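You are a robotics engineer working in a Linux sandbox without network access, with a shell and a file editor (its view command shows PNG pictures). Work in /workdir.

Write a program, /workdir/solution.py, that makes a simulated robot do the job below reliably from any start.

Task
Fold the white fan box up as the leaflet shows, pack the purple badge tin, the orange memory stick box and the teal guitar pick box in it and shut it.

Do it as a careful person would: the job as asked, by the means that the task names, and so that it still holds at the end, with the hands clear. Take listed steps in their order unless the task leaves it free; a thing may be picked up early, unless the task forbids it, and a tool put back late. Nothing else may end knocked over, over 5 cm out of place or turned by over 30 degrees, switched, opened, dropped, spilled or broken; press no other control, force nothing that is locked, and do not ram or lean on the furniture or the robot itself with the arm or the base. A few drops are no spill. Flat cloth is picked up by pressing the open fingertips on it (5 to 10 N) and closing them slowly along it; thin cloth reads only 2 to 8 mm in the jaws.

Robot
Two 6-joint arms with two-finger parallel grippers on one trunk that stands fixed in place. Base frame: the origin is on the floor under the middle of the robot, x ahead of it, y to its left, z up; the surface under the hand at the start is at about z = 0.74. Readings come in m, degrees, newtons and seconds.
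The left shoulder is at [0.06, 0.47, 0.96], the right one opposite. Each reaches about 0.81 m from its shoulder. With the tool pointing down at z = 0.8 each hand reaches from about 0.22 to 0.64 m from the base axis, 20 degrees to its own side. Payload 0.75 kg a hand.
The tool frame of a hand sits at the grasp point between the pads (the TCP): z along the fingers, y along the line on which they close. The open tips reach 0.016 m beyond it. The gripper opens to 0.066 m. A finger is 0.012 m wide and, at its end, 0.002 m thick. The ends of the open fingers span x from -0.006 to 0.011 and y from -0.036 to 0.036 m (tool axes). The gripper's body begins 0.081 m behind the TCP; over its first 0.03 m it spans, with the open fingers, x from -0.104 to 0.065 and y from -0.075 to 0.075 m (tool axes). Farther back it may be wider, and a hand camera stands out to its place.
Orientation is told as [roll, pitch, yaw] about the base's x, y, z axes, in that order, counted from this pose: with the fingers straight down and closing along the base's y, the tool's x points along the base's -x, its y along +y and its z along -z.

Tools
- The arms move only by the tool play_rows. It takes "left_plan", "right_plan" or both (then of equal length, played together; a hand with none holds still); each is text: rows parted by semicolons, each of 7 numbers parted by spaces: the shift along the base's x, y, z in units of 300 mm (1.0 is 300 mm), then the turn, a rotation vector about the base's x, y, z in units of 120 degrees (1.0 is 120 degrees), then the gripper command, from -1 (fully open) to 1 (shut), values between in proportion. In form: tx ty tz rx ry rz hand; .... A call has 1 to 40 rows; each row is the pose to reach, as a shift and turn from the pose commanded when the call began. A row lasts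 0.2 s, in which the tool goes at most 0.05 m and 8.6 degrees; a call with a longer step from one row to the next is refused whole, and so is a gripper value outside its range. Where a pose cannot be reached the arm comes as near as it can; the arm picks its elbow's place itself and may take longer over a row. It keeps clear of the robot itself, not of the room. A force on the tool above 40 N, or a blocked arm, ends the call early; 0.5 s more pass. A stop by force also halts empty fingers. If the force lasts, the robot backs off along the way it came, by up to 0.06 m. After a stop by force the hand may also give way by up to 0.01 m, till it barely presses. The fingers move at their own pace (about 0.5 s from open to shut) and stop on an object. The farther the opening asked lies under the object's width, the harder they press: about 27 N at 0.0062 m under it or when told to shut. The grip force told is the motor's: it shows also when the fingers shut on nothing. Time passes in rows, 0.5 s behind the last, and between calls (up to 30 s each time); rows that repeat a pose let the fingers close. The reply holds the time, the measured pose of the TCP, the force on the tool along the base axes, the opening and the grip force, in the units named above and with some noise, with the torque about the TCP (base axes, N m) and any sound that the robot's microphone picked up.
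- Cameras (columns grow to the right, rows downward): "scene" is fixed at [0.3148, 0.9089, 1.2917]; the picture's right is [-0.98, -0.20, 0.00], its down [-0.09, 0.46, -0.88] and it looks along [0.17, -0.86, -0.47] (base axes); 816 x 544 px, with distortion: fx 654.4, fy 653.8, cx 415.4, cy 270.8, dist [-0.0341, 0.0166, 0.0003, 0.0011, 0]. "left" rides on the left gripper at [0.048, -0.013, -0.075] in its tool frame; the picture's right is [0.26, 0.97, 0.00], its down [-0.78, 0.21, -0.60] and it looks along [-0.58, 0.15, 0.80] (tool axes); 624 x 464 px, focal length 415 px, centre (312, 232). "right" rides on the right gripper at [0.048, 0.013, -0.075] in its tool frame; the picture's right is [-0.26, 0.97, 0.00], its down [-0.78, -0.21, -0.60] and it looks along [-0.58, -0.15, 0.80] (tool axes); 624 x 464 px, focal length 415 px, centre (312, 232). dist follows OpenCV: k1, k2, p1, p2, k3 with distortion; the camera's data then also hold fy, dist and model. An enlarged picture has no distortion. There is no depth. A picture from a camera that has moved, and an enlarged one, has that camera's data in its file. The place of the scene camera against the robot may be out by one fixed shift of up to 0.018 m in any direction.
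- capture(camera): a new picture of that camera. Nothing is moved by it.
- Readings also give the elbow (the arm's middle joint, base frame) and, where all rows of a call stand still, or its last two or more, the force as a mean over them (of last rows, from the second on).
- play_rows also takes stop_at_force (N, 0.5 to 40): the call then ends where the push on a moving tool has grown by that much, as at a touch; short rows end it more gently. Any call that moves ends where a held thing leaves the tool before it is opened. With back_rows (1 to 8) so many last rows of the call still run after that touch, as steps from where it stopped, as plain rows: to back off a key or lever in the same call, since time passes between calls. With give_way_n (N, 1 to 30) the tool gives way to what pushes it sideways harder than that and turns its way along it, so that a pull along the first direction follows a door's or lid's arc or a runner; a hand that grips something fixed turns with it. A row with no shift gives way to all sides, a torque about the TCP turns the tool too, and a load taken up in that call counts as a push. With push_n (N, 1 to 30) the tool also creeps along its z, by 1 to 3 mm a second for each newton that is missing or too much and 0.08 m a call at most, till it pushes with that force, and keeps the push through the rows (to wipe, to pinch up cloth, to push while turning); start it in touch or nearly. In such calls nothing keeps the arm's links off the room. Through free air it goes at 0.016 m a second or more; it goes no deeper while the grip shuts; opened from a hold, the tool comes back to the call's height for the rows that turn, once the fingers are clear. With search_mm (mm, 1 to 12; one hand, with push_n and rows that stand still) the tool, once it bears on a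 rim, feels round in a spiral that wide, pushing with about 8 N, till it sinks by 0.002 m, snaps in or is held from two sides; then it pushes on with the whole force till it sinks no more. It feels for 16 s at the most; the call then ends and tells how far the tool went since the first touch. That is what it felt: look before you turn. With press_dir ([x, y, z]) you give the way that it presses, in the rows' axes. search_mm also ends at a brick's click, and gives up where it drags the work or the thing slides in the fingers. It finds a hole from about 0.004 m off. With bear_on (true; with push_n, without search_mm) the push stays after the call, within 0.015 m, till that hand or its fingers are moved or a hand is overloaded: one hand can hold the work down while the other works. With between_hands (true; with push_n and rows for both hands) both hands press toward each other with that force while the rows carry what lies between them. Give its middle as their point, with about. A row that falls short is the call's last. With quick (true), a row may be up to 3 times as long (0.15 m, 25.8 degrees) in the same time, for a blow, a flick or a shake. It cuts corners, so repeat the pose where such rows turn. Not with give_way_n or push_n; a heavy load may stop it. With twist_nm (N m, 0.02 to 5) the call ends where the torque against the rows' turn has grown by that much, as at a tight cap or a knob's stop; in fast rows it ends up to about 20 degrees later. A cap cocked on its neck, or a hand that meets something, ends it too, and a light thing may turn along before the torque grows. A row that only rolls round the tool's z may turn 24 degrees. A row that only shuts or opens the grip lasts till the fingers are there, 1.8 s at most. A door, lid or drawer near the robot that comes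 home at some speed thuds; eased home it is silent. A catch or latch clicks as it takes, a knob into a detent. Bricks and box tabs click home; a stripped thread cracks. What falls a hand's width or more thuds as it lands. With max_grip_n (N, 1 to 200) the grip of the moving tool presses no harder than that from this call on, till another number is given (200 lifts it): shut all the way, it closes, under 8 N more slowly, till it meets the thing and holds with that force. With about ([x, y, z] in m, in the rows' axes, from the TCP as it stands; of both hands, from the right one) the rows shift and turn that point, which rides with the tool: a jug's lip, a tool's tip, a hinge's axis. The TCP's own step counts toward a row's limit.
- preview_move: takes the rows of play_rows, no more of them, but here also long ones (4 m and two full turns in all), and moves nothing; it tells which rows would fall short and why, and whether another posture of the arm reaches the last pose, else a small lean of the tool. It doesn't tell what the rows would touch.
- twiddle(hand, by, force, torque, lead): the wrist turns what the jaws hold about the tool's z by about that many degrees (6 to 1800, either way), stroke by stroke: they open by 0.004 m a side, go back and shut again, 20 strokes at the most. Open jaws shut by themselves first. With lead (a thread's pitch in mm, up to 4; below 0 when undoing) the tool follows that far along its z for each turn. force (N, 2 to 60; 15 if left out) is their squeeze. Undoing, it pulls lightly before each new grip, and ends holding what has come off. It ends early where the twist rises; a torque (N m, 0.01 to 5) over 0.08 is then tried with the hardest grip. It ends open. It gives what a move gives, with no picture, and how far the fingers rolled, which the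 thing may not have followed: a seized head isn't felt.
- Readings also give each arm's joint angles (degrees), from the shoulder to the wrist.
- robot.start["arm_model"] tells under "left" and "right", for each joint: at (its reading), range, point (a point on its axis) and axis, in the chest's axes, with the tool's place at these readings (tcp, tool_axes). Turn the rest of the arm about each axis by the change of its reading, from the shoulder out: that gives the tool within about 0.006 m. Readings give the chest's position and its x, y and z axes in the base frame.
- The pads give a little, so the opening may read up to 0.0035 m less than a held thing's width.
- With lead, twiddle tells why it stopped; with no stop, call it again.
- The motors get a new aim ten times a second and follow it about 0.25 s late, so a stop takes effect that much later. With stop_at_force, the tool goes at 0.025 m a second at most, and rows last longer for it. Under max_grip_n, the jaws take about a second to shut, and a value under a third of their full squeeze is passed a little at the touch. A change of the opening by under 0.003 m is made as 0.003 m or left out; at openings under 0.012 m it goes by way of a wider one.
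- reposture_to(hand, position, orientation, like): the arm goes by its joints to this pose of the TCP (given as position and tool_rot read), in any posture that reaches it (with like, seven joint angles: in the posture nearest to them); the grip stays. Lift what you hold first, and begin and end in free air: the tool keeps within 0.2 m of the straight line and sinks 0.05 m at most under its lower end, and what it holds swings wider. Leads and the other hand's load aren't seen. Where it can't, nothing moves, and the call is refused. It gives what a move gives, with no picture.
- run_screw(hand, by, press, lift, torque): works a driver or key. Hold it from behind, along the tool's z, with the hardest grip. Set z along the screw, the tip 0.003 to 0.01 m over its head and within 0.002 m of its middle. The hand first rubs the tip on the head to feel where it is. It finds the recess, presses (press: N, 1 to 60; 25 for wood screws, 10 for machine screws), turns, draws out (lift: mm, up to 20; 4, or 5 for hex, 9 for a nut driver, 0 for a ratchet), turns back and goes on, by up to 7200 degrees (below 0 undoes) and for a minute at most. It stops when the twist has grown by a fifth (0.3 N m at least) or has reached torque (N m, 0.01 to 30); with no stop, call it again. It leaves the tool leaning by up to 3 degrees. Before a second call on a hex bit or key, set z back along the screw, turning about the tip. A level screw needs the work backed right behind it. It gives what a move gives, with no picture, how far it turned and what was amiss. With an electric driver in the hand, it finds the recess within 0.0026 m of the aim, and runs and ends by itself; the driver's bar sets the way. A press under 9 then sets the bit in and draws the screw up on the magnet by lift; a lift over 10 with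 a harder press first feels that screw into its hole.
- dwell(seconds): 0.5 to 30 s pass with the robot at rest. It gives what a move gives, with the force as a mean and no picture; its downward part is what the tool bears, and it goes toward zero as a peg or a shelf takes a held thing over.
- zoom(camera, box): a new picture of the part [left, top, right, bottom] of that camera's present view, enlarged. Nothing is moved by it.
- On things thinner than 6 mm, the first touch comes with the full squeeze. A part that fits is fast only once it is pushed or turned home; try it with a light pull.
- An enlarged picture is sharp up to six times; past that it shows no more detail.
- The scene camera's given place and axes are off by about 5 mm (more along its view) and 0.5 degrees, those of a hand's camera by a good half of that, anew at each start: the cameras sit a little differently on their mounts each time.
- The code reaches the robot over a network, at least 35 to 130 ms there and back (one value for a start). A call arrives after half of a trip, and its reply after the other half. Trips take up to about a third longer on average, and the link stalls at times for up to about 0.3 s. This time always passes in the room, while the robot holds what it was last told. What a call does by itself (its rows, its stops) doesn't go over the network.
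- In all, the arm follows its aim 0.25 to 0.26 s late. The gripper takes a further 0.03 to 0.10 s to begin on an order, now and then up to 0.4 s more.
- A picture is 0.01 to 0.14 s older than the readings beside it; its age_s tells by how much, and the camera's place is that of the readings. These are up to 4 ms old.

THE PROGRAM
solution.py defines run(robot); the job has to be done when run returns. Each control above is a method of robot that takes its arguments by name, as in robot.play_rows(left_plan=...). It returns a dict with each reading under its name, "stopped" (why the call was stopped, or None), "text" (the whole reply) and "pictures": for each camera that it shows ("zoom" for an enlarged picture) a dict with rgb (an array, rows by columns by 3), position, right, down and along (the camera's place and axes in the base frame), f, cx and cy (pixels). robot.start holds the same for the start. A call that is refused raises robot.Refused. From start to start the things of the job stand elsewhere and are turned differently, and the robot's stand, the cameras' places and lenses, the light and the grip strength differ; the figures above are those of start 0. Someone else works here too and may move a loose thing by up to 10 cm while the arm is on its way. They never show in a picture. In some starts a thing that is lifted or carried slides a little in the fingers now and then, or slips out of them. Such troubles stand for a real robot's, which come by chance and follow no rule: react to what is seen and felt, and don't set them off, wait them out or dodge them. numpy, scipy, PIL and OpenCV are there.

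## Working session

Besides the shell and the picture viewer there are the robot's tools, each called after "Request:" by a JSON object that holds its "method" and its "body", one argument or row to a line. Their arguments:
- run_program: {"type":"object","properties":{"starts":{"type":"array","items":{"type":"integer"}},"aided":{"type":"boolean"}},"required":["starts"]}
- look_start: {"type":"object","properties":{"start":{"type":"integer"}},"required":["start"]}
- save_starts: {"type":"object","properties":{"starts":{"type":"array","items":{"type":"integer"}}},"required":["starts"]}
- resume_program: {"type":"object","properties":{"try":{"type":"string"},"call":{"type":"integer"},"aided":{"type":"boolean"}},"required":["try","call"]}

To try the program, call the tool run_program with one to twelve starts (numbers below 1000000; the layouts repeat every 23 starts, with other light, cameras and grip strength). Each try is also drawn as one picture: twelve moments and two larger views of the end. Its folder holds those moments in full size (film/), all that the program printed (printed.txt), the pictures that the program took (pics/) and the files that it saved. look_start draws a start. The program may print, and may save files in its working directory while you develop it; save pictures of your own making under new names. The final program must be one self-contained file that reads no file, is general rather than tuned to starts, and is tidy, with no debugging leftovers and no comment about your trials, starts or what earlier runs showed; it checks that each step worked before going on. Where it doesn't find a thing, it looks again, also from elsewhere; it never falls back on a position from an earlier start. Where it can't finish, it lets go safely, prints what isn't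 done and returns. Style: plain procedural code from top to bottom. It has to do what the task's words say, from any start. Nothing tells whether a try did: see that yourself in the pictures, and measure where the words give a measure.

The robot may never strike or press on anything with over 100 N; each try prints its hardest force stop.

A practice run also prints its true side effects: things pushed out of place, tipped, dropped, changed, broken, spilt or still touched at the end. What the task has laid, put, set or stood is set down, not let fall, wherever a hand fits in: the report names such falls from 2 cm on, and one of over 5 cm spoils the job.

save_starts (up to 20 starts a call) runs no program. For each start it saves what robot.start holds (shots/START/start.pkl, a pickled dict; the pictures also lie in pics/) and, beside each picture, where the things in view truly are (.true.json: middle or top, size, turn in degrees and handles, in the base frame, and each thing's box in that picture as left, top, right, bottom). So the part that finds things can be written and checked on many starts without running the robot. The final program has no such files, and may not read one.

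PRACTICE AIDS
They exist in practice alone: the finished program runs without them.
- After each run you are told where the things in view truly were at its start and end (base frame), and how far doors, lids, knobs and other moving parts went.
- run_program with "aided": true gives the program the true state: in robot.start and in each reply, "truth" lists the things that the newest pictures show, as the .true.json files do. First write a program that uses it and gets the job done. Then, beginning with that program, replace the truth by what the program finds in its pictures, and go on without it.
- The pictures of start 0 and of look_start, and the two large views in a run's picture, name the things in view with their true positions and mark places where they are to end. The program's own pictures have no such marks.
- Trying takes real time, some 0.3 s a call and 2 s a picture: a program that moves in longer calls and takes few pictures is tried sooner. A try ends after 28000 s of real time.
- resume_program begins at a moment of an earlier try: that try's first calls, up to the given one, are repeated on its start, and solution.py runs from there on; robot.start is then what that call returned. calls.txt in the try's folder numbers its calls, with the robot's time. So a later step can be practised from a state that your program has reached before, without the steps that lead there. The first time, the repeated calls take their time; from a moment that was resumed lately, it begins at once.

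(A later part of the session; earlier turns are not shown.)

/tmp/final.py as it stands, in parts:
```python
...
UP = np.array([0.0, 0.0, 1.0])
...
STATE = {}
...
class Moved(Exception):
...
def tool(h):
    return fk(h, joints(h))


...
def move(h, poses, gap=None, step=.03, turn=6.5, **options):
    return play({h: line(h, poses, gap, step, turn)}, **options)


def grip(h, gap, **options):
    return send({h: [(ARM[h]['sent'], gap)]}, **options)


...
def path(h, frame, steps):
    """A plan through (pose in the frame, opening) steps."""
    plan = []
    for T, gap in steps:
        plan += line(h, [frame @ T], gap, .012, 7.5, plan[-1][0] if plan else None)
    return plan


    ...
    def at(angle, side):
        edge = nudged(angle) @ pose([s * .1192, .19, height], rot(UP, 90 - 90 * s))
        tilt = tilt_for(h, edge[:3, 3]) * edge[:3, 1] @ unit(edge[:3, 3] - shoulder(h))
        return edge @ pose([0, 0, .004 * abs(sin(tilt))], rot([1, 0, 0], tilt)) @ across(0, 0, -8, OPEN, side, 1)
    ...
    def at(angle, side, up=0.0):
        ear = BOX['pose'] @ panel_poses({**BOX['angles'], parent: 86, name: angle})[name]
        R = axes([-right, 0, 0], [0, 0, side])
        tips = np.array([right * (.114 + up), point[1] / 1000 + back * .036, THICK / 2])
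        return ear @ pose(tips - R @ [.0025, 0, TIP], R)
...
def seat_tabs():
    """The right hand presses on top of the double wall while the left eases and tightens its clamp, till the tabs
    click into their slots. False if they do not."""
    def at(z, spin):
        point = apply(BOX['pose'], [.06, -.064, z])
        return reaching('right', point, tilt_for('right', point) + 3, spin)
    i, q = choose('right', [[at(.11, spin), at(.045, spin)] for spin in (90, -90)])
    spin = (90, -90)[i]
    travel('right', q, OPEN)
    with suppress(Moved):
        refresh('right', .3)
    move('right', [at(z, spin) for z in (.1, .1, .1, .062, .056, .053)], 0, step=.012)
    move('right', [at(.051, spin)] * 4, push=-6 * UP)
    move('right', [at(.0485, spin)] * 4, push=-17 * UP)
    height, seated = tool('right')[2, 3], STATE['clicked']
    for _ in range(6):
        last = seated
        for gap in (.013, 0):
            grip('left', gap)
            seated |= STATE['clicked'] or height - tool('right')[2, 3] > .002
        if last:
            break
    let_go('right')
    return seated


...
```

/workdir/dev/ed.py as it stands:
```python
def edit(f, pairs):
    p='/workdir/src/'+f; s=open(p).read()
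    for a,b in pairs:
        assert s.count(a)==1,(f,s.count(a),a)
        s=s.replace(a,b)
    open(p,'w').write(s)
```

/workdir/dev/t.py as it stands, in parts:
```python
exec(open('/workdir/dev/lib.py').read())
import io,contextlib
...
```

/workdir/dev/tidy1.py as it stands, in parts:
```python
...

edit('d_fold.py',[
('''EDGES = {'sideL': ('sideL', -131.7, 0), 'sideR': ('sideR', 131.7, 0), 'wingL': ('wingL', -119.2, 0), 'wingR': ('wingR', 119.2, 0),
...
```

```bash
cd /workdir; cat src/f_job.py; cat runs/120_start532/printed.txt | tail -40
```

```text
# ---------------------------------------------------------------- the job

# Working places of the box, chosen for the arms' reach
FOR_SIDES, FOR_WINGS = (.41, .343, -110), (.35, .365, -110)
FOR_FRONT, FOR_LID = (.40, .39, 170, (-.14, -.24)), (.385, .185, -18, (.05, .4))
TO_TABS = (.40, .38, -150), (.40, .37, -110), (.395, .225, -90)


def angle(*names):
    return sum(BOX['angles'][name] for name in names)


def do(step, *args, **options):
    """Do a step; if the box turns out to lie elsewhere, find it and begin the step again."""
    for _ in range(4):
        try:
            result = step(*args, **options)
            BOX['confirmed'] = False
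            return result
        except Moved:
            print('MOVED')  # DEV
            before = BOX['pose']
            survey(*BOX.get('last survey', ()))
            BOX['confirmed'] = apart(before, BOX['pose'])[0] < .008
    raise Stuck('the box keeps moving')


def lay_out():
    """Bring the flat blank to where its sides are folded. While it is turned, the wing that is pushed stays well on the
    table and off the ledge."""
    def to_turn():
        return (FOR_SIDES[2] - heading(BOX['pose'][:, 0]) + 180) % 360 - 180
    height = .0025
    for _ in range(24):
        before = to_turn()
        turn = np.clip(before, -45, 45) * (abs(before) > 4)
        spot = place(*FOR_SIDES)[:3, 3] + BOX['pose'][:3, 3] - nudged(turn)[:3, 3]
        wing = BOX['pose'][:3, :2] @ [np.sign(turn) * .135, .18]
        spot -= STATE['ledge'][0] * max(.14 - off_ledge(spot + wing), 0)
        spot[0] = max(spot[0], .33 - wing[0])
        if np.linalg.norm(spot - BOX['pose'][:3, 3]) > (.025 if turn else .012):
            drag('left', spot)
            survey()
        elif turn:
            free = do(nudge, 'left', turn, height)
            survey()
            height += .0009 if not free else -.0007 if (before - to_turn()) / turn < .4 else 0
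        else:
            return
        say('brought %.1f' % (height * 1000))  # DEV
    raise Stuck('the flat box does not move')


def bring(spot, within=.014):
    """Carry the box to where the next folds are made."""
    goal = station(*spot)
    for _ in range(6):
        distance, turn = apart(BOX['pose'], goal)
        if distance < within and turn < 350 * within:
            return
        if ARM['right']['push'].any() or lowest('right', ARM['right']['q']) < .05:
            let_go('right')
            park('right')
        do(carry, 'left', between(BOX['pose'], goal, min(1, 100 / max(turn, 1))))
        survey()
        say('brought')  # DEV
    raise Stuck('the box does not move')


def keep_hold():
    """See that the right hand holds the lid down on the table."""
    if ARM['right'].get('lost') or not ARM['right']['push'].any() or force('right')[2] < 6:
        let_go('right')
        hold_lid()


def raise_side(name, ears):
    """Pinch a side wall again and again, until it stays upright: only then do its ears fit under the front wall.
    Bending it right over splays them a little."""
    right_over = 0
    for _ in range(12):
        before = angle(name)
        if right_over >= (3 if before > 86.5 else 7):
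            break
        do(pinch, 'left', name, 165, most=42 if before > 50 else 38)
        if before > 50:
            right_over += 1
            BOX['angles'].update({ear: min(angle(ear) - 2, -6) for ear in ears})
        survey([(name, before - 8, min(before + 55, 105))], EDGES[name][1] / 2000)
    if angle(name) < 78:
        raise Stuck('a side wall does not stay up')


def raise_sides():
    lay_out()
    for side in 'LR':
        raise_side('side' + side, ('front_ear' + side, 'back_ear' + side))


def fold_ears():
    bring(FOR_FRONT)
    survey([(name, -30, 10) for name in PANELS if 'ear' in name])
    do(calibrate_right)
    for name in ('back_earL', 'back_earR', 'front_earL', 'front_earR'):
        for _ in range(3):
            if angle(name) > 74:
                break
            keep_hold()
            do(fold_ear, 'left', name, 165)
            survey([(name, angle(name) - 5, 100)], *np.sign(PANELS[name][3][0]) * .04)
        if angle(name) < 68:
            raise Stuck('an ear does not stay in')


def crease_front():
    """Bend the three creases of the front wall beforehand, so that it rolls over where it should."""
    for _ in range(5):
        if angle('top', 'inner') > 42:
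            break
        keep_hold()
        do(pinch, 'left', 'inner', 88)
        survey([('inner', angle('inner') - 5, 70)], v=-.1)
        BOX['angles'].update(top=.22 * angle('top', 'inner'), inner=.78 * angle('top', 'inner'))
    keep_hold()
    do(bend_strip, 'left')
    BOX['angles']['inner'] = 45
    survey([('top', 10, 50)], v=-.1)
    for _ in range(5):
        if angle('front') > 33:
            break
        keep_hold()
        do(pinch, 'left', 'front', 76)
        survey([('front', angle('front') - 5, 60)], v=-.08)


def fold_front():
    """Roll the front wall over the ears and press its tabs home. It springs open again if they have not caught."""
    sprung = [dict(front=f, top=t, inner=i) for f in range(36, 63, 3)
              for t, i in ((27, 44), (30, 52), (33, 61), (37, 70))]
    for _ in range(6):
        bring(FOR_FRONT, .025)
        keep_hold()
        seated = STATE['clicked'] = False
        if do(roll_front):
            let_go('right')
            park('right')
            haul([place(*spot) for spot in TO_TABS])
            seated = seat_tabs()
            park('right')
            haul([place(*FOR_WINGS)])
        unclamp()
        if not seated:
            BOX['angles'].update(dict.fromkeys(HELD_BY_FRONT, 85), **WALL_SPRUNG)
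            likeliest(survey([('front', 50, 50)]), [WALL_ROLLED] + sprung)
        if seated or angle('front') > 80:
            BOX['angles'].update(dict.fromkeys(HELD_BY_FRONT, 89), **WALL_ROLLED)
            survey()
            return
    raise Stuck('the front wall does not stay rolled')


def pack(name):
    """The left hand sets a good in the box. If it cannot take it from straight above, it is first brought nearer."""
    T = None
    for _ in range(10):
        T = find_good(name, T)
        if is_packed(name, T):
            return
        bring(FOR_WINGS)
        plan = plan_packing(name, T)
        h, G, goal = ('left', *plan) if plan else plan_relay(name, T, free_spot())
        if not take(h, name, T, G):
            continue
        go_over(h, BOX['pose'] @ goal if plan else goal)
        try:
            if plan:
                refresh(h, .3)
                goal = BOX['pose'] @ goal
            set_down(h, goal)
            T = goal @ inv(G)
        except Moved:
            put_back(h)
            survey()
    raise Stuck('the %s does not get into the box' % name)


def fold_wings():
    make_way('left')
    bring(FOR_WINGS)
    for name in ('wingL', 'wingR'):
        for _ in range(9):
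            before = angle(name)
            if before > 87:
                break
            do(pinch, 'left', name, 170, .18)
            survey([(name, before - 5, min(before + 55, 105))], EDGES[name][1] / 2000, .18)
        if angle(name) < 80:
            raise Stuck('a wing does not stay up')


def fold_tuck():
    bring(FOR_LID)
    for _ in range(7):
        before = angle('tuck')
        if before > 56:
            break
        do(pinch, 'left', 'tuck', 85 if before < 38 else 104, most=30 if before < 38 else 34)
        survey([('tuck', before - 5, 80)], v=.2)
    if angle('tuck') < 45:
        raise Stuck('the tuck does not stay bent')


def raise_lid():
    for _ in range(3):
        do(lift_lid)
        views = survey([('back', angle('back'), angle('back'))], v=.1)
        likeliest(views, [dict(back=b, lid=l) for b in range(0, 40, 3) for l in range(2, 33, 3)])
        if angle('back') > 17:
            return
    raise Stuck('the lid does not stay raised')


def lid_lies(may_lie=True):
    """Look whether the lid lies on the box or has sprung up again."""
    park('right')
    lying = [dict(back=b, lid=a, tuck=180 - a) for b in (89, 85) for a in range(90, 74, -3)]
    sprung = [dict(back=b, lid=a, tuck=t) for b in range(20, 60, 3) for a in range(32, 51, 3) for t in (15, 40, 65)]
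    likeliest(sight([0, 0, .02], ['back'], shapes=[LID_SHUT] * may_lie + [LID_SPRUNG]), lying * may_lie + sprung)
    BOX['last survey'] = [('back', angle('back'), angle('back'))], 0, 0
    return angle('back', 'lid') > 150


def shut():
    for _ in range(3):
        make_way('right')
        shift = do(steady)
        if angle('back', 'lid') < 10:
            raise_lid()
        STATE['shift'] = shift; save('sL')  # DEV
        shut_lid(shift)
        if lid_lies() and lid_lies(may_lie=press_lid()):
            return
    raise Stuck('the lid is not shut')


def get_ready():
    find_ledge()
    for h in HANDS:
        resync(h)
        park(h)
    for _ in range(3):
        find_blank()
        with suppress(Moved):
            calibrate('left', (-.08, .12))
            park('left')
            calibrate_scene()
            return
    raise Stuck('the box is not seen clearly')


def pack_goods():
    for name in GOODS:
        pack(name)


def stand_clear():
    """Set down and let go of whatever is held, and take both hands out of the way."""
    for h in HANDS:
        with suppress(Stuck, STATE['robot'].Refused):
            if ARM[h]['load']:
                put_back(h)
        with suppress(Stuck, STATE['robot'].Refused):
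            move(h, [aim(h)] * 3, min(opening(h) + .012, OPEN))
            move(h, [lifted(aim(h), .05)])
    for h in HANDS:
        with suppress(Stuck, STATE['robot'].Refused):
            park(h)


STEPS = [get_ready, raise_sides, fold_ears, crease_front, fold_front, pack_goods, fold_wings, fold_tuck, shut]


def job(robot, first=0):
    for i, step in enumerate(STEPS):
        if i < first:  # DEV
            continue  # DEV
        try:
            step()
            say('== ' + step.__name__); save('t%d' % (i + 1))  # DEV
        except Exception as why:
            left_over = ', '.join(s.__name__.replace('_', ' ') for s in STEPS[i:])
            print('Stopped: %s. Not done: %s.' % (str(why) or 'the box is not where it was seen', left_over))
            import traceback, sys; traceback.print_exc(file=sys.stdout); save('tX')  # DEV
            break
    else:
        print('The box is folded, packed and shut.')
    stand_clear()


r0.85/2 roll rm25 t687 feL=94 feR=93 F=91 T=34 @[-1 -4] | tip [-37 -61 55] err [1 -1 -0] F [-7 -6 0] gap 23/0N
roll rm25 t689 feL=96 feR=97 F=91 T=46 I=57 @[-1 -4] | tip [-37 -59 51] err [0 -5 10] F [4 -5 21] gap 22/5N
roll rm25 t691 sL=87 feL=92 feR=92 F=90 T=56 I=101 @[-2 -3] | tip [-39 -48 18] err [-1 -0 -0] F [-3 -1 6] gap 23/3N
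shut t694 sL=88 feL=90 feR=90 F=91 T=58 I=121 @[-1 -4] | tip [-38 -62 19] err [-0 -1 -0] F [-2 -0 -1] gap 8/25N
hauled t707 @[-4 3] | tip [-38 -66 19] err [-1 -1 -1] F [-4 -4 3] gap 8/25N
r0.79/2 6 F 90.6 T 60.2 I 119.3  t716 @[-5 2] | tip [61 -61 51] err [0 1 0] F [-0 -0 14] gap 0/18N
17 F 90.4 T 72.1 I 108.1  t719 T=72 I=108 @[-5 2] | tip [62 -61 50] err [1 1 1] F [1 -0 25] gap 0/18N
TEXT heard: click, click
17 F 89.7 T 84.9 I 95.6  t723 T=85 I=96 @[-5 2] | tip [62 -61 49] err [1 0 0] F [0 0 25] gap 0/18N
  eased F 90.4 T 84.9 I 95.7  t724 T=85 I=96 @[-5 2] | tip [62 -61 49] err [1 1 0] F [10 -5 11] gap 0/18N
17 F 90.5 T 85.4 I 95.2  t728 T=85 I=95 @[-4 3] | tip [62 -61 48] err [0 1 -0] F [2 -0 25] gap 0/18N
  eased F 90.5 T 85.4 I 95.2  t729 T=85 I=95 @[-4 3] | tip [62 -60 49] err [1 1 0] F [10 -4 12] gap 0/18N
22 F 90.2 T 87.7 I 93.0  t733 T=88 I=93 @[-4 2] | tip [62 -61 48] err [1 1 -0] F [1 -0 30] gap 0/18N
  eased F 90.4 T 87.7 I 93.0  t734 T=88 I=93 @[-4 2] | tip [61 -60 48] err [0 2 -0] F [6 -2 11] gap 0/18N
22 F 90.3 T 88.4 I 92.3  t738 T=88 I=92 @[-4 2] | tip [61 -61 48] err [-0 1 -1] F [-5 2 30] gap 0/18N
  eased F 90.5 T 88.4 I 92.3  t740 T=88 I=92 @[-4 2] | tip [61 -60 49] err [0 2 0] F [12 -4 11] gap 0/18N
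27 F 90.2 T 89.7 I 90.9  t743 T=90 I=91 @[-4 2] | tip [61 -61 47] err [-0 0 -1] F [-7 4 36] gap 0/18N
  eased F 90.5 T 89.6 I 91.0  t745 T=90 I=91 @[-4 2] | tip [61 -60 48] err [0 1 -0] F [10 -4 10] gap 0/19N
27 F 89.7 T 90.6 I 90.1  t748 T=91 I=90 @[-4 2] | tip [61 -61 48] err [0 0 -1] F [3 -1 37] gap 0/18N
  eased F 90.2 T 90.3 I 90.3  t750 T=90 I=90 @[-4 2] | tip [61 -60 48] err [-0 1 -0] F [-1 0 8] gap 0/18N
off F 90.4 T 90.2 I 90.4  t751 T=90 I=90 @[-4 2] | tip [63 -61 92] err [2 1 -6] F [1 0 -4] gap 0/18N
hauled t759 T=90 I=91 @[-4 1] TILT 1 | tip [-39 -65 20] err [1 -1 0] F [-0 6 -3] gap 8/25N
  mt 0.73/1 sv 0.72 []  |pe 4 -1 -0.1
== fold_front t764 box 351 369 -111 sL=89 sR=89 feL=90 feR=90 beL=82 beR=84 F=89 T=88 I=92
SAVED t5 call 429
The box is folded, packed and shut.
```

```bash
cd /workdir; cp -r src dev/src_120; python3 - <<'E'
import sys; sys.path.insert(0,'/workdir/dev')
from ed import edit
edit('d_fold.py', [('''    for _ in range(6):
        last = seated
        for gap in (.013, 0):
            grip('left', gap)
            seated |= STATE['clicked'] or height - tool('right')[2, 3] > .002
            print('%.1f' % (1000 * (height - tool('right')[2, 3])), end=' ')  # DEV
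        if last:
            break
''','''    for _ in range(6):
        if seated:
            break
        for gap in (.013, 0):
            grip('left', gap)
            seated |= STATE['clicked'] or height - tool('right')[2, 3] > .002
            print('%.1f' % (1000 * (height - tool('right')[2, 3])), end=' ')  # DEV
    for push in (20, 22, 24) if seated else ():
        if not move('right', [at(.0485, spin)] * 4, push=-push * UP):
            break
        for gap in (.013, 0):
            grip('left', gap)
'''),
('''    click into their slots. False if they do not."""''','''    click into their slots, and then a little harder, to level the top. False if they do not click."""''')])
E
python3 dev/final.py; python3 dev/lint.py solution.py; wc solution.py; cat src/b_card.py | head -420
```

```text
unused globals set()
2093 lines; longest 120
 2092 13340 94553 solution.py
# ---------------------------------------------------------------- the box as a model
# Box frame: origin on the table under the middle of the floor panel, u to the box's right,
# v towards the lid, z up. Outlines are those of the flat blank, in mm.
THICK = 0.003


def make_panels():
    """name: (parent, hinge point, hinge axis, outline, indices of the outline's creased sides)"""
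    def both(points):
        return points + [(-u, v) for u, v in points[::-1]]
    panels = {
        'floor': (None, (0, 0), (1, 0), both([(86.5, -69), (86.5, 69)]), (0, 1, 2, 3)),
        'front': ('floor', (0, -69), (-1, 0), both([(86.9, -114), (86.9, -69)]), (1, 3)),
        'top': ('front', (0, -114), (-1, 0), both([(83.9, -121), (83.9, -114)]), (1, 3)),
        'inner': ('top', (0, -121), (-1, 0), both([(81, -164.3), (83.9, -121)]), (1,)),
        'back': ('floor', (0, 69), (1, 0), both([(86.9, 69), (86.9, 114.2)]), (1, 3)),
        'lid': ('back', (0, 114.2), (1, 0), both([(82.8, 114.2), (82.8, 242.3)]), (0, 1, 2, 3)),
        'tuck': ('lid', (0, 242.3), (1, 0), both([(77.4, 242.3), (65.7, 278.7)]), (3,))}
    side = [(86.5, -66.4), (131.7, -66.4), (131.7, 66.4), (86.5, 66.4)]
    front_ear = [(89.5, -124.6), (119.8, -124.6), (129.8, -104.2), (129.8, -65.8), (89.5, -65.8)]
    back_ear = [(89.5, 118.1), (119.8, 118.1), (129.8, 98), (129.8, 65.8), (89.5, 65.8)]
    tab = [(30, -164.3), (32, -167.3), (63, -167.3), (65, -164.3)]
    wing = [(82.8, 119.9), (91.8, 122.4), (103.8, 133.2), (119.2, 159.7), (119.2, 221), (82.8, 235.1)]
    for name, s in (('L', -1), ('R', 1)):
        panels['side' + name] = ('floor', (s * 86.5, 0), (0, -s), [(s * u, v) for u, v in side], (0, 2, 3))
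        panels['front_ear' + name] = ('side' + name, (0, -65.8), (-1, 0), [(s * u, v) for u, v in front_ear], (3,))
        panels['back_ear' + name] = ('side' + name, (0, 65.8), (1, 0), [(s * u, v) for u, v in back_ear], (3,))
        panels['wing' + name] = ('lid', (s * 82.3, 0), (0, -s), [(s * u, v) for u, v in wing], (5,))
        panels['tab' + name] = ('inner', (0, -164.3), (-1, 0), [(s * u, v) for u, v in tab], (3,))
    return panels


PANELS = make_panels()


def panel_poses(angles):
    """Pose of every panel (flat coordinates to box frame) for these crease angles."""
    out = {}
    for name, (parent, point, axis, _, _) in PANELS.items():
        p = np.r_[np.array(point) / 1000, THICK / 2]
        R = rot(np.r_[axis, 0], angles.get(name, 0.0))
        out[name] = (out[parent] if parent else np.eye(4)) @ pose(p - R @ p, R)
    return out


def prism(outline):
    """Half-spaces (n, c) with n.x <= c of a panel: its cut sides, then its upper and lower face."""
    a = np.array(outline, float) / 1000
    e = np.roll(a, -1, 0) - a
    n = np.column_stack([e[:, 1], -e[:, 0]]) / np.linalg.norm(e, axis=1)[:, None]
    n *= np.sign(((a - a.mean(0)) * n).sum(1))[:, None]
    return (np.vstack([np.column_stack([n, 0 * n[:, 0]]), UP, -UP]), np.r_[(n * a).sum(1), THICK, 0.0])


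def cast(eye, rays, normals, offsets):
    """Where rays enter a convex body: distance (inf for a miss) and index of the face."""
    along = rays @ normals.T
    with np.errstate(divide='ignore', invalid='ignore'):
        t = (offsets - normals @ eye) / along
    enter = np.where(along < 0, t, -np.inf)
    near, far = enter.max(1), np.where(along > 0, t, np.inf).min(1)
    return np.where((near < far) & (near > 0), near, np.inf), enter.argmax(1)


def finger_points(gap, s):
    """Corners of one finger in the tool frame; s is the side it is on."""
    rings = ((.016, .0065, 0, .002), (-.034, .025, .004, .024), (-.049, .030, .006, .028), (-.085, .022, .007, .028))
    return np.array([(x * w + .0025 - .002 * s, s * (gap / 2 + y), z)
                     for z, w, y0, y1 in rings for x in (-1, 1) for y in (y0, y1)])


def camera_pose(pic):
    return pose(pic['position'], exp(log(np.column_stack([pic['right'], pic['down'], pic['along']]))))


def project(pic, C, X):
    """Pixels and depths of points X for a camera at pose C."""
    q = (X - C[:3, 3]) @ C[:3, :3]
    z = np.maximum(q[:, 2], 1e-4)
    return np.column_stack([q[:, 0] / z * pic['f'] + pic['cx'], q[:, 1] / z * pic['f'] + pic['cy']]), q[:, 2]


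def pixel_rays(pic, C, px):
    return np.column_stack([(px - [pic['cx'], pic['cy']]) / pic['f'], np.ones(len(px))]) @ C[:3, :3].T


def edge_samples(spacing=.004):
    """Points along the panels' rims on both faces: panel, point, direction, side index, face height."""
    out = []
    for i, (_, _, _, outline, _) in enumerate(PANELS.values()):
        a = np.array(outline, float) / 1000
        for k in range(len(a)):
            e = a[(k + 1) % len(a)] - a[k]
            n = max(1, int(np.linalg.norm(e) / spacing))
            for t in (np.arange(n) + .5) / n:
                out += [np.r_[i, a[k] + e * t, z, e / np.linalg.norm(e), 0, k] for z in (0, THICK)]
    return np.array(out)


def what_is_seen(poses, eye, rays):
    """For each ray the depth, the panel hit (-1: none) and whether it is hit on a cut side."""
    depth, panel, cut = np.full(len(rays), np.inf), np.full(len(rays), -1), np.zeros(len(rays), bool)
    for i, (name, (_, _, _, outline, creases)) in enumerate(PANELS.items()):
        T = poses[name]
        t, face = cast(T[:3, :3].T @ (eye - T[:3, 3]), rays @ T[:3, :3], *prism(outline))
        nearer = t < depth
        depth[nearer], panel[nearer] = t[nearer], i
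        cut[nearer] = ((face < len(outline)) & ~np.isin(face, creases))[nearer]
    return depth, panel, cut


def visible_edges(pic, C, angles, samples):
    """The model's rim points that show as card against a cut edge (kind 0) or against the table (kind 1)."""
    poses = panel_poses(angles)
    T = np.array(list(poses.values()))[samples[:, 0].astype(int)]
    X = np.einsum('nij,nj->ni', T[:, :3, :3], samples[:, 1:4]) + T[:, :3, 3]
    px, z = project(pic, C, X)
    tangent = project(pic, C, X + 1e-4 * np.einsum('nij,nj->ni', T[:, :3, :3], samples[:, 4:7]))[0] - px
    normal = tangent[:, ::-1] * [1, -1] / (np.linalg.norm(tangent, axis=1)[:, None] + 1e-12)
    h, w = pic['rgb'].shape[:2]
    keep = (z > .02) & (px[:, 0] > 3) & (px[:, 0] < w - 4) & (px[:, 1] > 3) & (px[:, 1] < h - 4)
    samples, X, px, z, normal = samples[keep], X[keep], px[keep], z[keep], normal[keep]
    da, pa, ca = what_is_seen(poses, C[:3, 3], pixel_rays(pic, C, px + 1.3 * normal))
    db, pb, cb = what_is_seen(poses, C[:3, 3], pixel_rays(pic, C, px - 1.3 * normal))
    white_a, white_b = (pa >= 0) & ~ca, (pb >= 0) & ~cb
    own = ((pa == samples[:, 0]) | (pb == samples[:, 0])) & (np.minimum(da, db) > z - .004)
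    edge = what_is_seen(poses, C[:3, 3], pixel_rays(pic, C, px))[0] > z - .0012
    keep = own & edge & (white_a != white_b)
    normal[white_a] *= -1
    kind = np.where(ca | cb, 0, 1)
    return samples[keep], normal[keep], kind[keep]


def channels(pic):
    """Log brightness, greenness and brownness of a picture, kept with it."""
    if 'channels' not in pic:
        rgb = cv2.GaussianBlur(pic['rgb'].astype(np.float32), (0, 0), .7)
        green, brown = (np.log(rgb + 12) @ np.float32(w) for w in ([-.5, 1, -.5], [1, 0, -1]))
        pic['channels'] = np.log(rgb.mean(2) + 25), green, brown
    return pic['channels']


def profiles(image, px, normal, s):
    """The image's values at distances s along each normal."""
    at = (px[:, None] + s[None, :, None] * normal[:, None]).astype(np.float32)
    return cv2.remap(image, at[..., 0], at[..., 1], cv2.INTER_LINEAR, borderMode=cv2.BORDER_REPLICATE)


def edge_response(pic, px, normal, kind, reach):
    """How much each place along the normals looks like the expected edge (0 to about 1)."""
    s = np.arange(-reach - 2, reach + 2.01, .5)
    light, green, brown, hidden = (profiles(image, px, normal, s) for image in (*channels(pic), pic['hidden']))
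    darker, greener, browner = (c[:, 8:] - c[:, :-8] for c in (-light, green, brown))
    dark_step, green_step, brown_step = (c[:, 5:-3] - c[:, 3:-5] for c in (-light, green, brown))
    cut = kind[:, None] == 0
    fine = np.where(cut, np.maximum(dark_step, 1.5 * brown_step), 2.5 * green_step + .5 * dark_step)
    strength = np.where(cut, np.maximum(darker / .7, (browner - .05) / .25),
                        np.maximum(greener / .13, (darker - .5) / .7))
    strength = np.clip(strength, 0, 1) * (hidden[:, 4:-4] < .01) * np.clip((.125 - green[:, :-8]) / .06, 0, 1)
    return strength, fine, s[4:-4]


def find_edges(pic, px, normal, kind, reach):
    """Offset along each normal of the best edge nearby, and its strength."""
    strength, fine, s = edge_response(pic, px, normal, kind, reach)
    peak = np.zeros(fine.shape, bool)
    peak[:, 1:-1] = (fine[:, 1:-1] >= fine[:, :-2]) & (fine[:, 1:-1] > fine[:, 2:])
    score = strength * peak * np.exp(-.5 * (s / (.8 * reach)) ** 2) * np.sqrt(np.clip(fine / .3, 0, 1))
    k = np.clip(score.argmax(1), 1, len(s) - 2)
    i = np.arange(len(k))
    a, b, c = fine[i, k - 1], fine[i, k], fine[i, k + 1]
    return s[k] + .25 * np.clip((a - c) / np.minimum(a - 2 * b + c, -1e-6), -1, 1), strength[i, k] * (score[i, k] > .05)


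def model_points(samples, angles):
    T = np.array(list(panel_poses(angles).values()))[samples[:, 0].astype(int)]
    return np.einsum('nij,nj->ni', T[:, :3, :3], samples[:, 1:4]) + T[:, :3, 3]


# ---------------------------------------------------------------- fitting the model to pictures

BOX = {'pose': None, 'angles': dict.fromkeys(PANELS, 0.0)}
SAMPLES = edge_samples()
SLACK = np.array([.0007] * 3 + [.0025] * 3)  # how far a single picture's camera may be from where it is reckoned
SEEN = {cam: np.zeros(6) for cam in ('scene', 'left', 'right')}  # how each camera sits on its mount
CASTS = {cam: [] for cam in SEEN}  # how much too warm its pictures have been
TABLE_BROWNNESS = .08


def shifted(x):
    return pose(x[:3], exp(x[3:]))


def square(size):
    return np.ones((size, size), np.uint8)


def hide_body(mask, pic, C, points):
    """Mark the convex hull of these points, as far as it lies ahead of the camera."""
    local = apply(inv(C), points)
    ahead, behind = local[local[:, 2] > .01], local[local[:, 2] <= .01]
    if len(ahead) and len(behind):
        t = (ahead[:, None, 2] - .01) / (ahead[:, None, 2] - behind[None, :, 2])
        ahead = np.vstack([ahead, (ahead[:, None] + t[..., None] * (behind[None] - ahead[:, None])).reshape(-1, 3)])
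    if len(ahead) > 2:
        cv2.fillConvexPoly(mask, cv2.convexHull(project(pic, np.eye(4), ahead)[0].astype(np.int32)), 1)


def corners(x, y, z):
    return np.array([(a, b, c) for a in x for b in y for c in z], float)


def arm_bodies(h, q, gap):
    """The arm as clouds of points whose hulls cover it: two fingers, then the rest."""
    T, _, points = chain(h, q)
    hand = [finger_points(gap, -1), finger_points(gap, 1), corners((-.03, .03), (-.075, .075), (-.11, -.081)),
            corners((.03, .067), (-.027, .027), (-.105, -.07)), corners((-.106, 0), (-.025, .025), (-.15, -.1)),
            corners((-.035, .035), (-.03, .03), (-.22, -.1))]
    cube = corners(*[(-.03, .03)] * 3)
    return [apply(T, b) for b in hand] + [np.vstack([points[a] + cube, points[b] + cube]) for a, b in ((4, 2), (2, 0))]


def view_pose(view, offset=None, mount=None):
    """Where the camera of a picture truly was."""
    cam = view['camera']
    mount = SEEN[cam] if mount is None else mount
    if cam == 'scene':
        return camera_pose(view) @ shifted(mount)
    return fk(cam, view['q'] + (ARM[cam]['offset'] if offset is None else offset)) @ view['mount'] @ shifted(mount)


def balanced(pic, cam):
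    """A picture without its camera's warm or cold cast, which is read off the green table."""
    light, green, brown = channels(dict(pic))
    table = (green > .08) & (green < .2) & (light > 4.5)
    if table.mean() > .04:
        CASTS[cam].append(np.median(brown[table & (light >= np.median(light[table]))]) - TABLE_BROWNNESS)
    return dict(pic, rgb=pic['rgb'] * np.exp(np.median(CASTS[cam] or 0) * np.array([-.55, 0, .55])).astype(np.float32))


def as_view(pic, cam):
    """A picture with what is needed to place it, and with the robot's own parts marked."""
    view = dict(balanced(pic, cam), camera=cam, trim=np.eye(4), slack=1)
    if cam != 'scene':
        view['q'] = read_joints(cam)
        view['mount'] = inv(fk(cam, view['q'])) @ camera_pose(pic)
    C, mask = view_pose(view), np.zeros(pic['rgb'].shape[:2], np.uint8)
    for h in HANDS:
        load = [apply(tool(h), points) for points in ARM[h]['load']]
        for body in arm_bodies(h, joints(h), opening(h))[:2 if h == cam else None] + load:
            hide_body(mask, view, C, body)
    black = (cv2.GaussianBlur(pic['rgb'].max(2), (0, 0), 1) < 70).astype(np.uint8)
    black = cv2.morphologyEx(black, cv2.MORPH_OPEN, square(17)) & cv2.dilate(mask, square(61))
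    view['hidden'] = cv2.dilate(mask | black, square(13)).astype(np.float32)
    keep_view(view)  # DEV
    return view


def look(cam):
    return as_view(STATE['robot'].capture(camera=cam)['pictures'][cam], cam)


def look_from_afar(centre, radius):
    """An enlarged picture of the scene camera around a point."""
    pic = STATE['scene']
    (at,), (depth,) = project(pic, camera_pose(pic) @ shifted(SEEN['scene']), np.array([centre]))
    size = np.array(pic['rgb'].shape[1::-1])
    half = np.minimum(np.array([1, size[1] / size[0]]) * max(radius / depth * pic['f'], size[0] / 12), size / 2)
    at = np.clip(at, half, size - half)
    box = [int(x) for x in np.r_[at - half, at + half]]
    return as_view(STATE['robot'].zoom(camera='scene', box=box)['pictures']['zoom'], 'scene')


def borne_by(creases):
    """Which of the rim points move with these creases."""
    moving = set(creases)
    for name, (parent, *_) in PANELS.items():
        if parent in moving:
            moving.add(name)
    return np.array([name in moving for name in PANELS])[SAMPLES[:, 0].astype(int)]


def fit(views, spread, reaches, leave_out=()):
    """Fit the box to the edges in these pictures. spread names what may change, and by about how much:
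    'box' (6 numbers), creases (degrees), a camera's mount or an arm's joint offsets. Returns the share of
    the expected edge points that was found, and how many were expected."""
    blocks, sigma = {}, []
    for key, s in list(spread.items()) + [(i, SLACK * view['slack']) for i, view in enumerate(views)]:
        s = np.atleast_1d(s)
        blocks[key] = np.arange(len(sigma), len(sigma) + len(s))
        sigma += list(s)
    sigma = np.array(sigma, float)
    x = np.zeros(len(sigma))

    def part(x, key, size=6):
        return x[blocks[key]] if key in blocks else np.zeros(size)

    def angles_of(x):
        return {name: BOX['angles'].get(name, 0.0) + part(x, name, 1)[0] for name in PANELS}

    def eye(x, i):
        cam = views[i]['camera']
        offset = None if cam == 'scene' else ARM[cam]['offset'] + part(x, cam + ' joints')
        C = view_pose(views[i], offset, SEEN[cam] + part(x, cam))
        return inv(BOX['pose'] @ shifted(part(x, 'box'))) @ C @ views[i]['trim'] @ shifted(part(x, i))

    creases = [k for k in blocks if k in PANELS]
    for reach in reaches:
        H, g = np.eye(len(x)), -x / sigma
        found = wanted = 0
        angles = angles_of(x)
        for i, view in enumerate(views):
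            C = eye(x, i)
            samples, normal, kind = visible_edges(view, C, angles, SAMPLES[~borne_by(leave_out)])
            X = model_points(samples, angles)
            px, depth = project(view, C, X)
            free = view['hidden'][px[:, 1].astype(int), px[:, 0].astype(int)] == 0
            if free.sum() < 3:
                continue
            samples, normal, kind, X, px, depth = (a[free] for a in (samples, normal, kind, X, px, depth))
            per_mm = view['f'] / depth / 1000
            span = np.clip(reach * np.median(per_mm), 2.5, 130)
            d, strength = find_edges(view, px, normal, kind, np.round(span))
            wanted += len(samples)
            found += ((strength > .4) & (np.abs(d) < np.maximum(1.5, per_mm))).sum()
            J = np.zeros((len(d), len(x)))
            for key in [k for k in ('box', view['camera'], view['camera'] + ' joints', i) if k in blocks] + creases:
                for j in blocks[key]:
                    y = x.copy()
                    y[j] += sigma[j] * 1e-3
                    if key in PANELS:
                        moved, _ = project(view, C, model_points(samples, angles_of(y)))
                    else:
                        moved, _ = project(view, eye(y, i), X)
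                    J[:, j] = ((moved - px) * normal).sum(1) * 1e3
            weight = (strength > .4) / (1 + (4 * d / span) ** 2) / (span / 2) ** 2
            H += J.T @ (J * weight[:, None])
            g += J.T @ (weight * d)
        x += sigma * np.linalg.solve(H, g)
    BOX['angles'] = angles_of(x)
    BOX['pose'] = BOX['pose'] @ shifted(part(x, 'box'))
    for cam in SEEN:
        SEEN[cam] = SEEN[cam] + part(x, cam)
    for h in HANDS:
        ARM[h]['offset'] = ARM[h]['offset'] + part(x, h + ' joints')
        ARM[h]['q'] = ARM[h]['q'] + part(x, h + ' joints')
    for i, view in enumerate(views):
        view['trim'] = view['trim'] @ shifted(part(x, i))
    return found / max(wanted, 1), wanted


def agreement(views, angles, samples):
    """How well the pictures bear out these rim points: each edge found counts for, each one missed against."""
    total = 0.0
    for view in views:
        C = inv(BOX['pose']) @ view_pose(view) @ view['trim']
        seen, normal, kind = visible_edges(view, C, angles, samples)
        px, depth = project(view, C, model_points(seen, angles))
        free = view['hidden'][px[:, 1].astype(int), px[:, 0].astype(int)] == 0
        if free.any():
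            reach = np.round(max(.002 * view['f'] / np.median(depth), 2.5))
            d, strength = find_edges(view, px[free], normal[free], kind[free], reach)
            total += (np.minimum(strength / .6, 1) * (1 - .5 * (d / reach) ** 2) - .25).sum()
    return total


def sweep(views, name, low, high):
    """Set a crease to the angle between low and high that fits the pictures best. Returns how well it fits."""
    angles = np.arange(low, high + 1, 2.5)
    scores = [agreement(views, {**BOX['angles'], name: a}, SAMPLES[borne_by([name])]) for a in angles]
    BOX['angles'][name] = angles[np.argmax(scores)]
    return max(scores)


def likeliest(views, options):
    """Set the creases to those of several sets of angles that fit the pictures best."""
    scores = [agreement(views, {**BOX['angles'], **angles}, SAMPLES[borne_by(angles)]) for angles in options]
    BOX['angles'].update(options[np.argmax(scores)])
    compare('  lk %.0f first %.0f last %.0f' % (max(scores), scores[0], max(scores[len(scores) // 4:])), options[0])  # DEV


def card_likeness(view):
    """Per pixel, from -1 to 1 and with a border of 0: how much it looks like card that lies, like card that stands
    (which may be in deep shade) and like the table."""
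    rgb = cv2.blur(np.log(view['rgb'].astype(np.float32) + 12), (3, 3))
    green = np.clip((rgb @ np.float32([-.5, 1, -.5]) - .04) / .04, 0, 1)
    shade = np.median(rgb[..., 1][(green > .5) & (view['hidden'] == 0)]) - rgb[..., 1]
    plain = np.ptp(rgb, axis=2) < .36
    card = (1 - green) * plain * (rgb[..., 1] > np.log(70)) * np.where(shade < .1, 1, .75)
    maps = 2 * card - 1, np.maximum(2 * card - 1, np.clip(6 * (shade - .35), -1, .4)), .5 * green - card
    return np.pad(maps * (view['hidden'] == 0), ((0, 0), (1, 1), (1, 1)))


def surface(eye):
    """Points that a camera at eye sees of the model and the table around it, and which look each should have."""
    grid = np.mgrid[-.26:.26:.013, -.28:.4:.013, :1].transpose(1, 2, 3, 0)[:, :, 0]
    rays, poses = grid.reshape(-1, 3) - eye, panel_poses(BOX['angles'])
    depth, panel, _ = what_is_seen(poses, eye, rays)
    covered = panel >= 0
    keep = cv2.dilate(covered.reshape(grid.shape[:2]).astype(np.uint8), square(5)).ravel() > 0
    stands = np.array([abs(T[2, 2]) < .8 for T in poses.values()])
    return (eye + rays * np.where(covered, depth, 1)[:, None])[keep], np.where(covered, stands[panel], 2)[keep]


def search(view, reach, turn):
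    """Shift and turn the model, by this much at most, to where it best covers white card with green table around."""
    looks = card_likeness(view)
    for reach, step, turn, turn_step in ((reach, .012, turn, 5), (.021, .003, min(turn, 6), 1.5)):
        C = inv(BOX['pose']) @ view_pose(view)
        steps = np.arange(-reach, reach + step / 2, step)
        shifts = np.array([(x, y, 0) for x in steps for y in steps])
        best = -np.inf, None
        for yaw in np.arange(-turn, turn + .1, turn_step):
            points, which = surface(rot(UP, -yaw) @ C[:3, 3])
            px = project(view, C, (shifts[:, None] + points @ rot(UP, yaw).T).reshape(-1, 3))[0]
            px = np.clip(px + 1.5, 0, np.array(looks.shape[:0:-1]) - 1).astype(int).reshape(len(shifts), -1, 2)
            score = looks[which, px[..., 1], px[..., 0]].mean(1)
            if score.max() > best[0]:
                best = score.max(), pose(shifts[score.argmax()], rot(UP, yaw))
        BOX['pose'] = BOX['pose'] @ best[1]
```

Request:
{"method": "run_program", "body": {
  "starts": [68,69,70,71,72,73,74,75,76,77,83,90],
  "aided": false
}}

```text
start 68: the program ran to its end; ended at 1450 s after 812 calls; force stops 7, the hardest at 47 N; side effects: none; picture: runs/121_start68/film.png
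truly, at the start (base frame, m): white fan box middle [0.347, 0.109, 0.741], turned -84.0 degrees; purple badge tin middle [0.35, -0.123, 0.758], turned -177.0 degrees; white fan box inside top [0.348, 0.109, 0.743], turned -84.0 degrees; orange memory stick box middle [0.319, -0.197, 0.757], turned 164.0 degrees; teal guitar pick box middle [0.322, -0.277, 0.757], turned -180.0 degrees; white fan box right side middle [0.359, 0.001, 0.741], turned to 0.0 degrees (shut 90.0, open 0.0); white fan box right front ear middle [0.265, -0.01, 0.741], turned to -0.0 degrees (shut 90.0, open 0.0); white fan box front wall middle [0.255, 0.099, 0.741], turned to -0.0 degrees (shut 90.0, open 0.0); white fan box right back ear middle [0.449, 0.011, 0.741], turned to 0.0 degrees (shut 90.0, open 0.0); white fan box back wall middle [0.438, 0.12, 0.741], turned to -0.0 degrees (shut 90.0, open 0.0); white fan box wall top middle [0.23, 0.096, 0.741], turned to -0.0 degrees (shut 90.0, open 0.0); white fan box inner wall middle [0.204, 0.093, 0.741], turned to -0.0 degrees (shut 90.0, open 0.0); white fan box left side middle [0.334, 0.218, 0.741], turned to 0.0 degrees (shut 90.0, open 0.0); white fan box left front ear middle [0.241, 0.207, 0.741], turned to -0.0 degrees (shut 90.0, open 0.0); white fan box right lid wing middle [0.538, 0.031, 0.741], turned to 0.0 degrees (shut 90.0, open 0.0); white fan box left back ear middle [0.425, 0.228, 0.741], turned to 0.0 degrees (shut 90.0, open 0.0)
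truly, at the end (base frame, m): white fan box middle [0.378, 0.179, 0.741], turned -18.0 degrees; white fan box inside top [0.378, 0.181, 0.743], turned -18.0 degrees; white fan box left back ear middle [0.34, 0.261, 0.764], turned to 89.3 degrees (shut 90.0, open 0.0); white fan box left lid wing middle [0.302, 0.209, 0.769], turned to 93.8 degrees (shut 90.0, open 0.0); white fan box left side middle [0.295, 0.207, 0.764], turned to 89.2 degrees (shut 90.0, open 0.0); white fan box back wall middle [0.4, 0.246, 0.764], turned to 87.2 degrees (shut 90.0, open 0.0); white fan box lid middle [0.38, 0.186, 0.786], turned to 93.1 degrees (shut 90.0, open 0.0); white fan box wall top middle [0.357, 0.117, 0.787], turned to 89.5 degrees (shut 90.0, open 0.0); white fan box lid flap middle [0.359, 0.125, 0.768], turned to 86.4 degrees (shut 90.0, open 0.0); white fan box inner wall middle [0.358, 0.12, 0.764], turned to 89.6 degrees (shut 90.0, open 0.0); white fan box right lid wing middle [0.455, 0.158, 0.769], turned to 95.6 degrees (shut 90.0, open 0.0); white fan box front wall middle [0.356, 0.114, 0.764], turned to 89.3 degrees (shut 90.0, open 0.0); white fan box right side middle [0.46, 0.152, 0.764], turned to 89.2 degrees (shut 90.0, open 0.0)
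truly, parts that move: white fan box right side turns from 90 (shut) to 0 (open) degrees: 0 at the start, 0 to 150.8 on the way, 89.2 at the end; white fan box right front ear turns from 90 (shut) to 0 (open) degrees: -0 at the start, -33.4 to 160.3 on the way, 89.6 at the end; white fan box front wall turns from 90 (shut) to 0 (open) degrees: -0 at the start, -0.2 to 90.9 on the way, 89.3 at the end; white fan box right back ear turns from 90 (shut) to 0 (open) degrees: 0 at the start, -33.7 to 156.4 on the way, 89.3 at the end; white fan box back wall turns from 90 (shut) to 0 (open) degrees: -0 at the start, -2.7 to 90.6 on the way, 87.2 at the end; white fan box wall top turns from 90 (shut) to 0 (open) degrees: -0 at the start, -0 to 96.3 on the way, 89.5 at the end; white fan box inner wall turns from 90 (shut) to 0 (open) degrees: -0 at the start, -0 to 104.5 on the way, 89.6 at the end; white fan box left side turns from 90 (shut) to 0 (open) degrees: 0 at the start, 0 to 151.2 on the way, 89.2 at the end
The box is folded, packed and shut.

start 69: the program ran to its end; ended at 1221 s after 665 calls; force stops 1, the hardest at 40 N; side effects: none; picture: runs/121_start69/film.png
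truly, at the start (base frame, m): white fan box middle [0.459, 0.238, 0.741], turned -75.0 degrees; purple badge tin middle [0.434, -0.022, 0.758], turned -180.0 degrees; white fan box inside top [0.46, 0.238, 0.743], turned -75.0 degrees; orange memory stick box middle [0.399, -0.094, 0.757], turned 161.0 degrees; teal guitar pick box middle [0.397, -0.174, 0.757], turned 177.0 degrees; white fan box front wall middle [0.37, 0.214, 0.741], turned to -0.0 degrees (shut 90.0, open 0.0); white fan box wall top middle [0.345, 0.208, 0.741], turned to -0.0 degrees (shut 90.0, open 0.0); white fan box inner wall middle [0.32, 0.201, 0.741], turned to 0.0 degrees (shut 90.0, open 0.0); white fan box right front ear middle [0.395, 0.108, 0.741], turned to -0.0 degrees (shut 90.0, open 0.0); white fan box left front ear middle [0.34, 0.319, 0.741], turned to -0.0 degrees (shut 90.0, open 0.0); white fan box right side middle [0.486, 0.132, 0.741], turned to 0.0 degrees (shut 90.0, open 0.0); white fan box left side middle [0.431, 0.343, 0.741], turned to 0.0 degrees (shut 90.0, open 0.0); brown goods board middle [0.408, -0.096, 0.744], turned 168.0 degrees; white fan box back wall middle [0.547, 0.261, 0.741], turned to -0.0 degrees (shut 90.0, open 0.0); white fan box right back ear middle [0.574, 0.156, 0.741], turned to 0.0 degrees (shut 90.0, open 0.0); white fan box left back ear middle [0.519, 0.366, 0.741], turned to 0.0 degrees (shut 90.0, open 0.0)
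truly, at the end (base frame, m): white fan box middle [0.379, 0.17, 0.741], turned -19.0 degrees; white fan box left back ear middle [0.342, 0.253, 0.764], turned to 89.3 degrees (shut 90.0, open 0.0); white fan box left lid wing middle [0.303, 0.201, 0.77], turned to 92.6 degrees (shut 90.0, open 0.0); white fan box left side middle [0.297, 0.199, 0.764], turned to 89.2 degrees (shut 90.0, open 0.0); white fan box back wall middle [0.401, 0.237, 0.764], turned to 87.2 degrees (shut 90.0, open 0.0); white fan box lid middle [0.381, 0.177, 0.787], turned to 92.6 degrees (shut 90.0, open 0.0); white fan box left front ear middle [0.302, 0.127, 0.764], turned to 89.6 degrees (shut 90.0, open 0.0); white fan box wall top middle [0.357, 0.108, 0.787], turned to 86.6 degrees (shut 90.0, open 0.0); white fan box lid flap middle [0.36, 0.116, 0.769], turned to 86.9 degrees (shut 90.0, open 0.0); white fan box inner wall middle [0.359, 0.112, 0.765], turned to 92.5 degrees (shut 90.0, open 0.0); white fan box right lid wing middle [0.458, 0.148, 0.77], turned to 89.7 degrees (shut 90.0, open 0.0); white fan box front wall middle [0.356, 0.105, 0.764], turned to 89.3 degrees (shut 90.0, open 0.0); white fan box right side middle [0.461, 0.142, 0.764], turned to 89.2 degrees (shut 90.0, open 0.0)
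truly, parts that move: white fan box front wall turns from 90 (shut) to 0 (open) degrees: -0 at the start, -0.1 to 90.8 on the way, 89.3 at the end; white fan box wall top turns from 90 (shut) to 0 (open) degrees: -0 at the start, -0 to 89.2 on the way, 86.6 at the end; white fan box inner wall turns from 90 (shut) to 0 (open) degrees: 0 at the start, 0 to 121.1 on the way, 92.5 at the end; white fan box right front ear turns from 90 (shut) to 0 (open) degrees: -0 at the start, -28.4 to 157.7 on the way, 89.6 at the end; white fan box left front ear turns from 90 (shut) to 0 (open) degrees: -0 at the start, -34.8 to 153.5 on the way, 89.6 at the end; white fan box right side turns from 90 (shut) to 0 (open) degrees: 0 at the start, 0 to 149.4 on the way, 89.2 at the end; white fan box left side turns from 90 (shut) to 0 (open) degrees: 0 at the start, 0 to 151.1 on the way, 89.2 at the end; white fan box back wall turns from 90 (shut) to 0 (open) degrees: -0 at the start, -0.7 to 90.6 on the way, 87.2 at the end
The box is folded, packed and shut.

start 70: the program ran to its end; ended at 1244 s after 669 calls; force stops 2, the hardest at 44 N; side effects: none; picture: runs/121_start70/film.png
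truly, at the start (base frame, m): white fan box middle [0.438, 0.235, 0.741], turned -79.0 degrees; purple badge tin middle [0.374, -0.086, 0.758], turned -118.0 degrees; white fan box inside top [0.439, 0.235, 0.743], turned -79.0 degrees; orange memory stick box middle [0.422, -0.151, 0.757], turned -137.0 degrees; teal guitar pick box middle [0.491, -0.189, 0.757], turned -121.0 degrees; brown goods board middle [0.428, -0.143, 0.744], turned -130.0 degrees; white fan box right front ear middle [0.365, 0.11, 0.741], turned to -0.0 degrees (shut 90.0, open 0.0); white fan box wall top middle [0.322, 0.213, 0.741], turned to -0.0 degrees (shut 90.0, open 0.0); white fan box inner wall middle [0.297, 0.208, 0.741], turned to 0.0 degrees (shut 90.0, open 0.0); white fan box front wall middle [0.347, 0.218, 0.741], turned to -0.0 degrees (shut 90.0, open 0.0); white fan box right side middle [0.458, 0.128, 0.741], turned to 0.0 degrees (shut 90.0, open 0.0); white fan box left front ear middle [0.325, 0.325, 0.741], turned to -0.0 degrees (shut 90.0, open 0.0); white fan box left side middle [0.417, 0.342, 0.741], turned to 0.0 degrees (shut 90.0, open 0.0); white fan box right back ear middle [0.548, 0.145, 0.741], turned to 0.0 degrees (shut 90.0, open 0.0); white fan box back wall middle [0.528, 0.252, 0.741], turned to -0.0 degrees (shut 90.0, open 0.0); yellow kids t-shirt middle [0.683, -0.236, 0.772], its own corners (two of the hem, then the upper outer ends) [[0.604, -0.24, 0.741], [0.676, -0.232, 0.741], [0.732, -0.334, 0.741], [0.628, -0.159, 0.741]], the middle of its top edge [0.767, -0.258, 0.745], 20% lying open
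truly, at the end (base frame, m): white fan box middle [0.393, 0.184, 0.741], turned -19.0 degrees; white fan box inside top [0.393, 0.186, 0.743], turned -19.0 degrees; white fan box left back ear middle [0.356, 0.267, 0.764], turned to 89.3 degrees (shut 90.0, open 0.0); white fan box left lid wing middle [0.317, 0.215, 0.77], turned to 91.0 degrees (shut 90.0, open 0.0); white fan box left side middle [0.311, 0.213, 0.764], turned to 89.1 degrees (shut 90.0, open 0.0); white fan box lid middle [0.395, 0.191, 0.786], turned to 92.9 degrees (shut 90.0, open 0.0); white fan box back wall middle [0.416, 0.251, 0.764], turned to 87.2 degrees (shut 90.0, open 0.0); white fan box left front ear middle [0.316, 0.141, 0.764], turned to 89.6 degrees (shut 90.0, open 0.0); white fan box wall top middle [0.371, 0.122, 0.787], turned to 87.2 degrees (shut 90.0, open 0.0); white fan box right back ear middle [0.472, 0.227, 0.764], turned to 89.3 degrees (shut 90.0, open 0.0); white fan box lid flap middle [0.374, 0.13, 0.768], turned to 86.4 degrees (shut 90.0, open 0.0); white fan box inner wall middle [0.372, 0.126, 0.765], turned to 92.2 degrees (shut 90.0, open 0.0); white fan box front wall middle [0.37, 0.119, 0.764], turned to 89.4 degrees (shut 90.0, open 0.0); white fan box right lid wing middle [0.472, 0.162, 0.77], turned to 87.9 degrees (shut 90.0, open 0.0); white fan box right side middle [0.475, 0.156, 0.764], turned to 89.1 degrees (shut 90.0, open 0.0)
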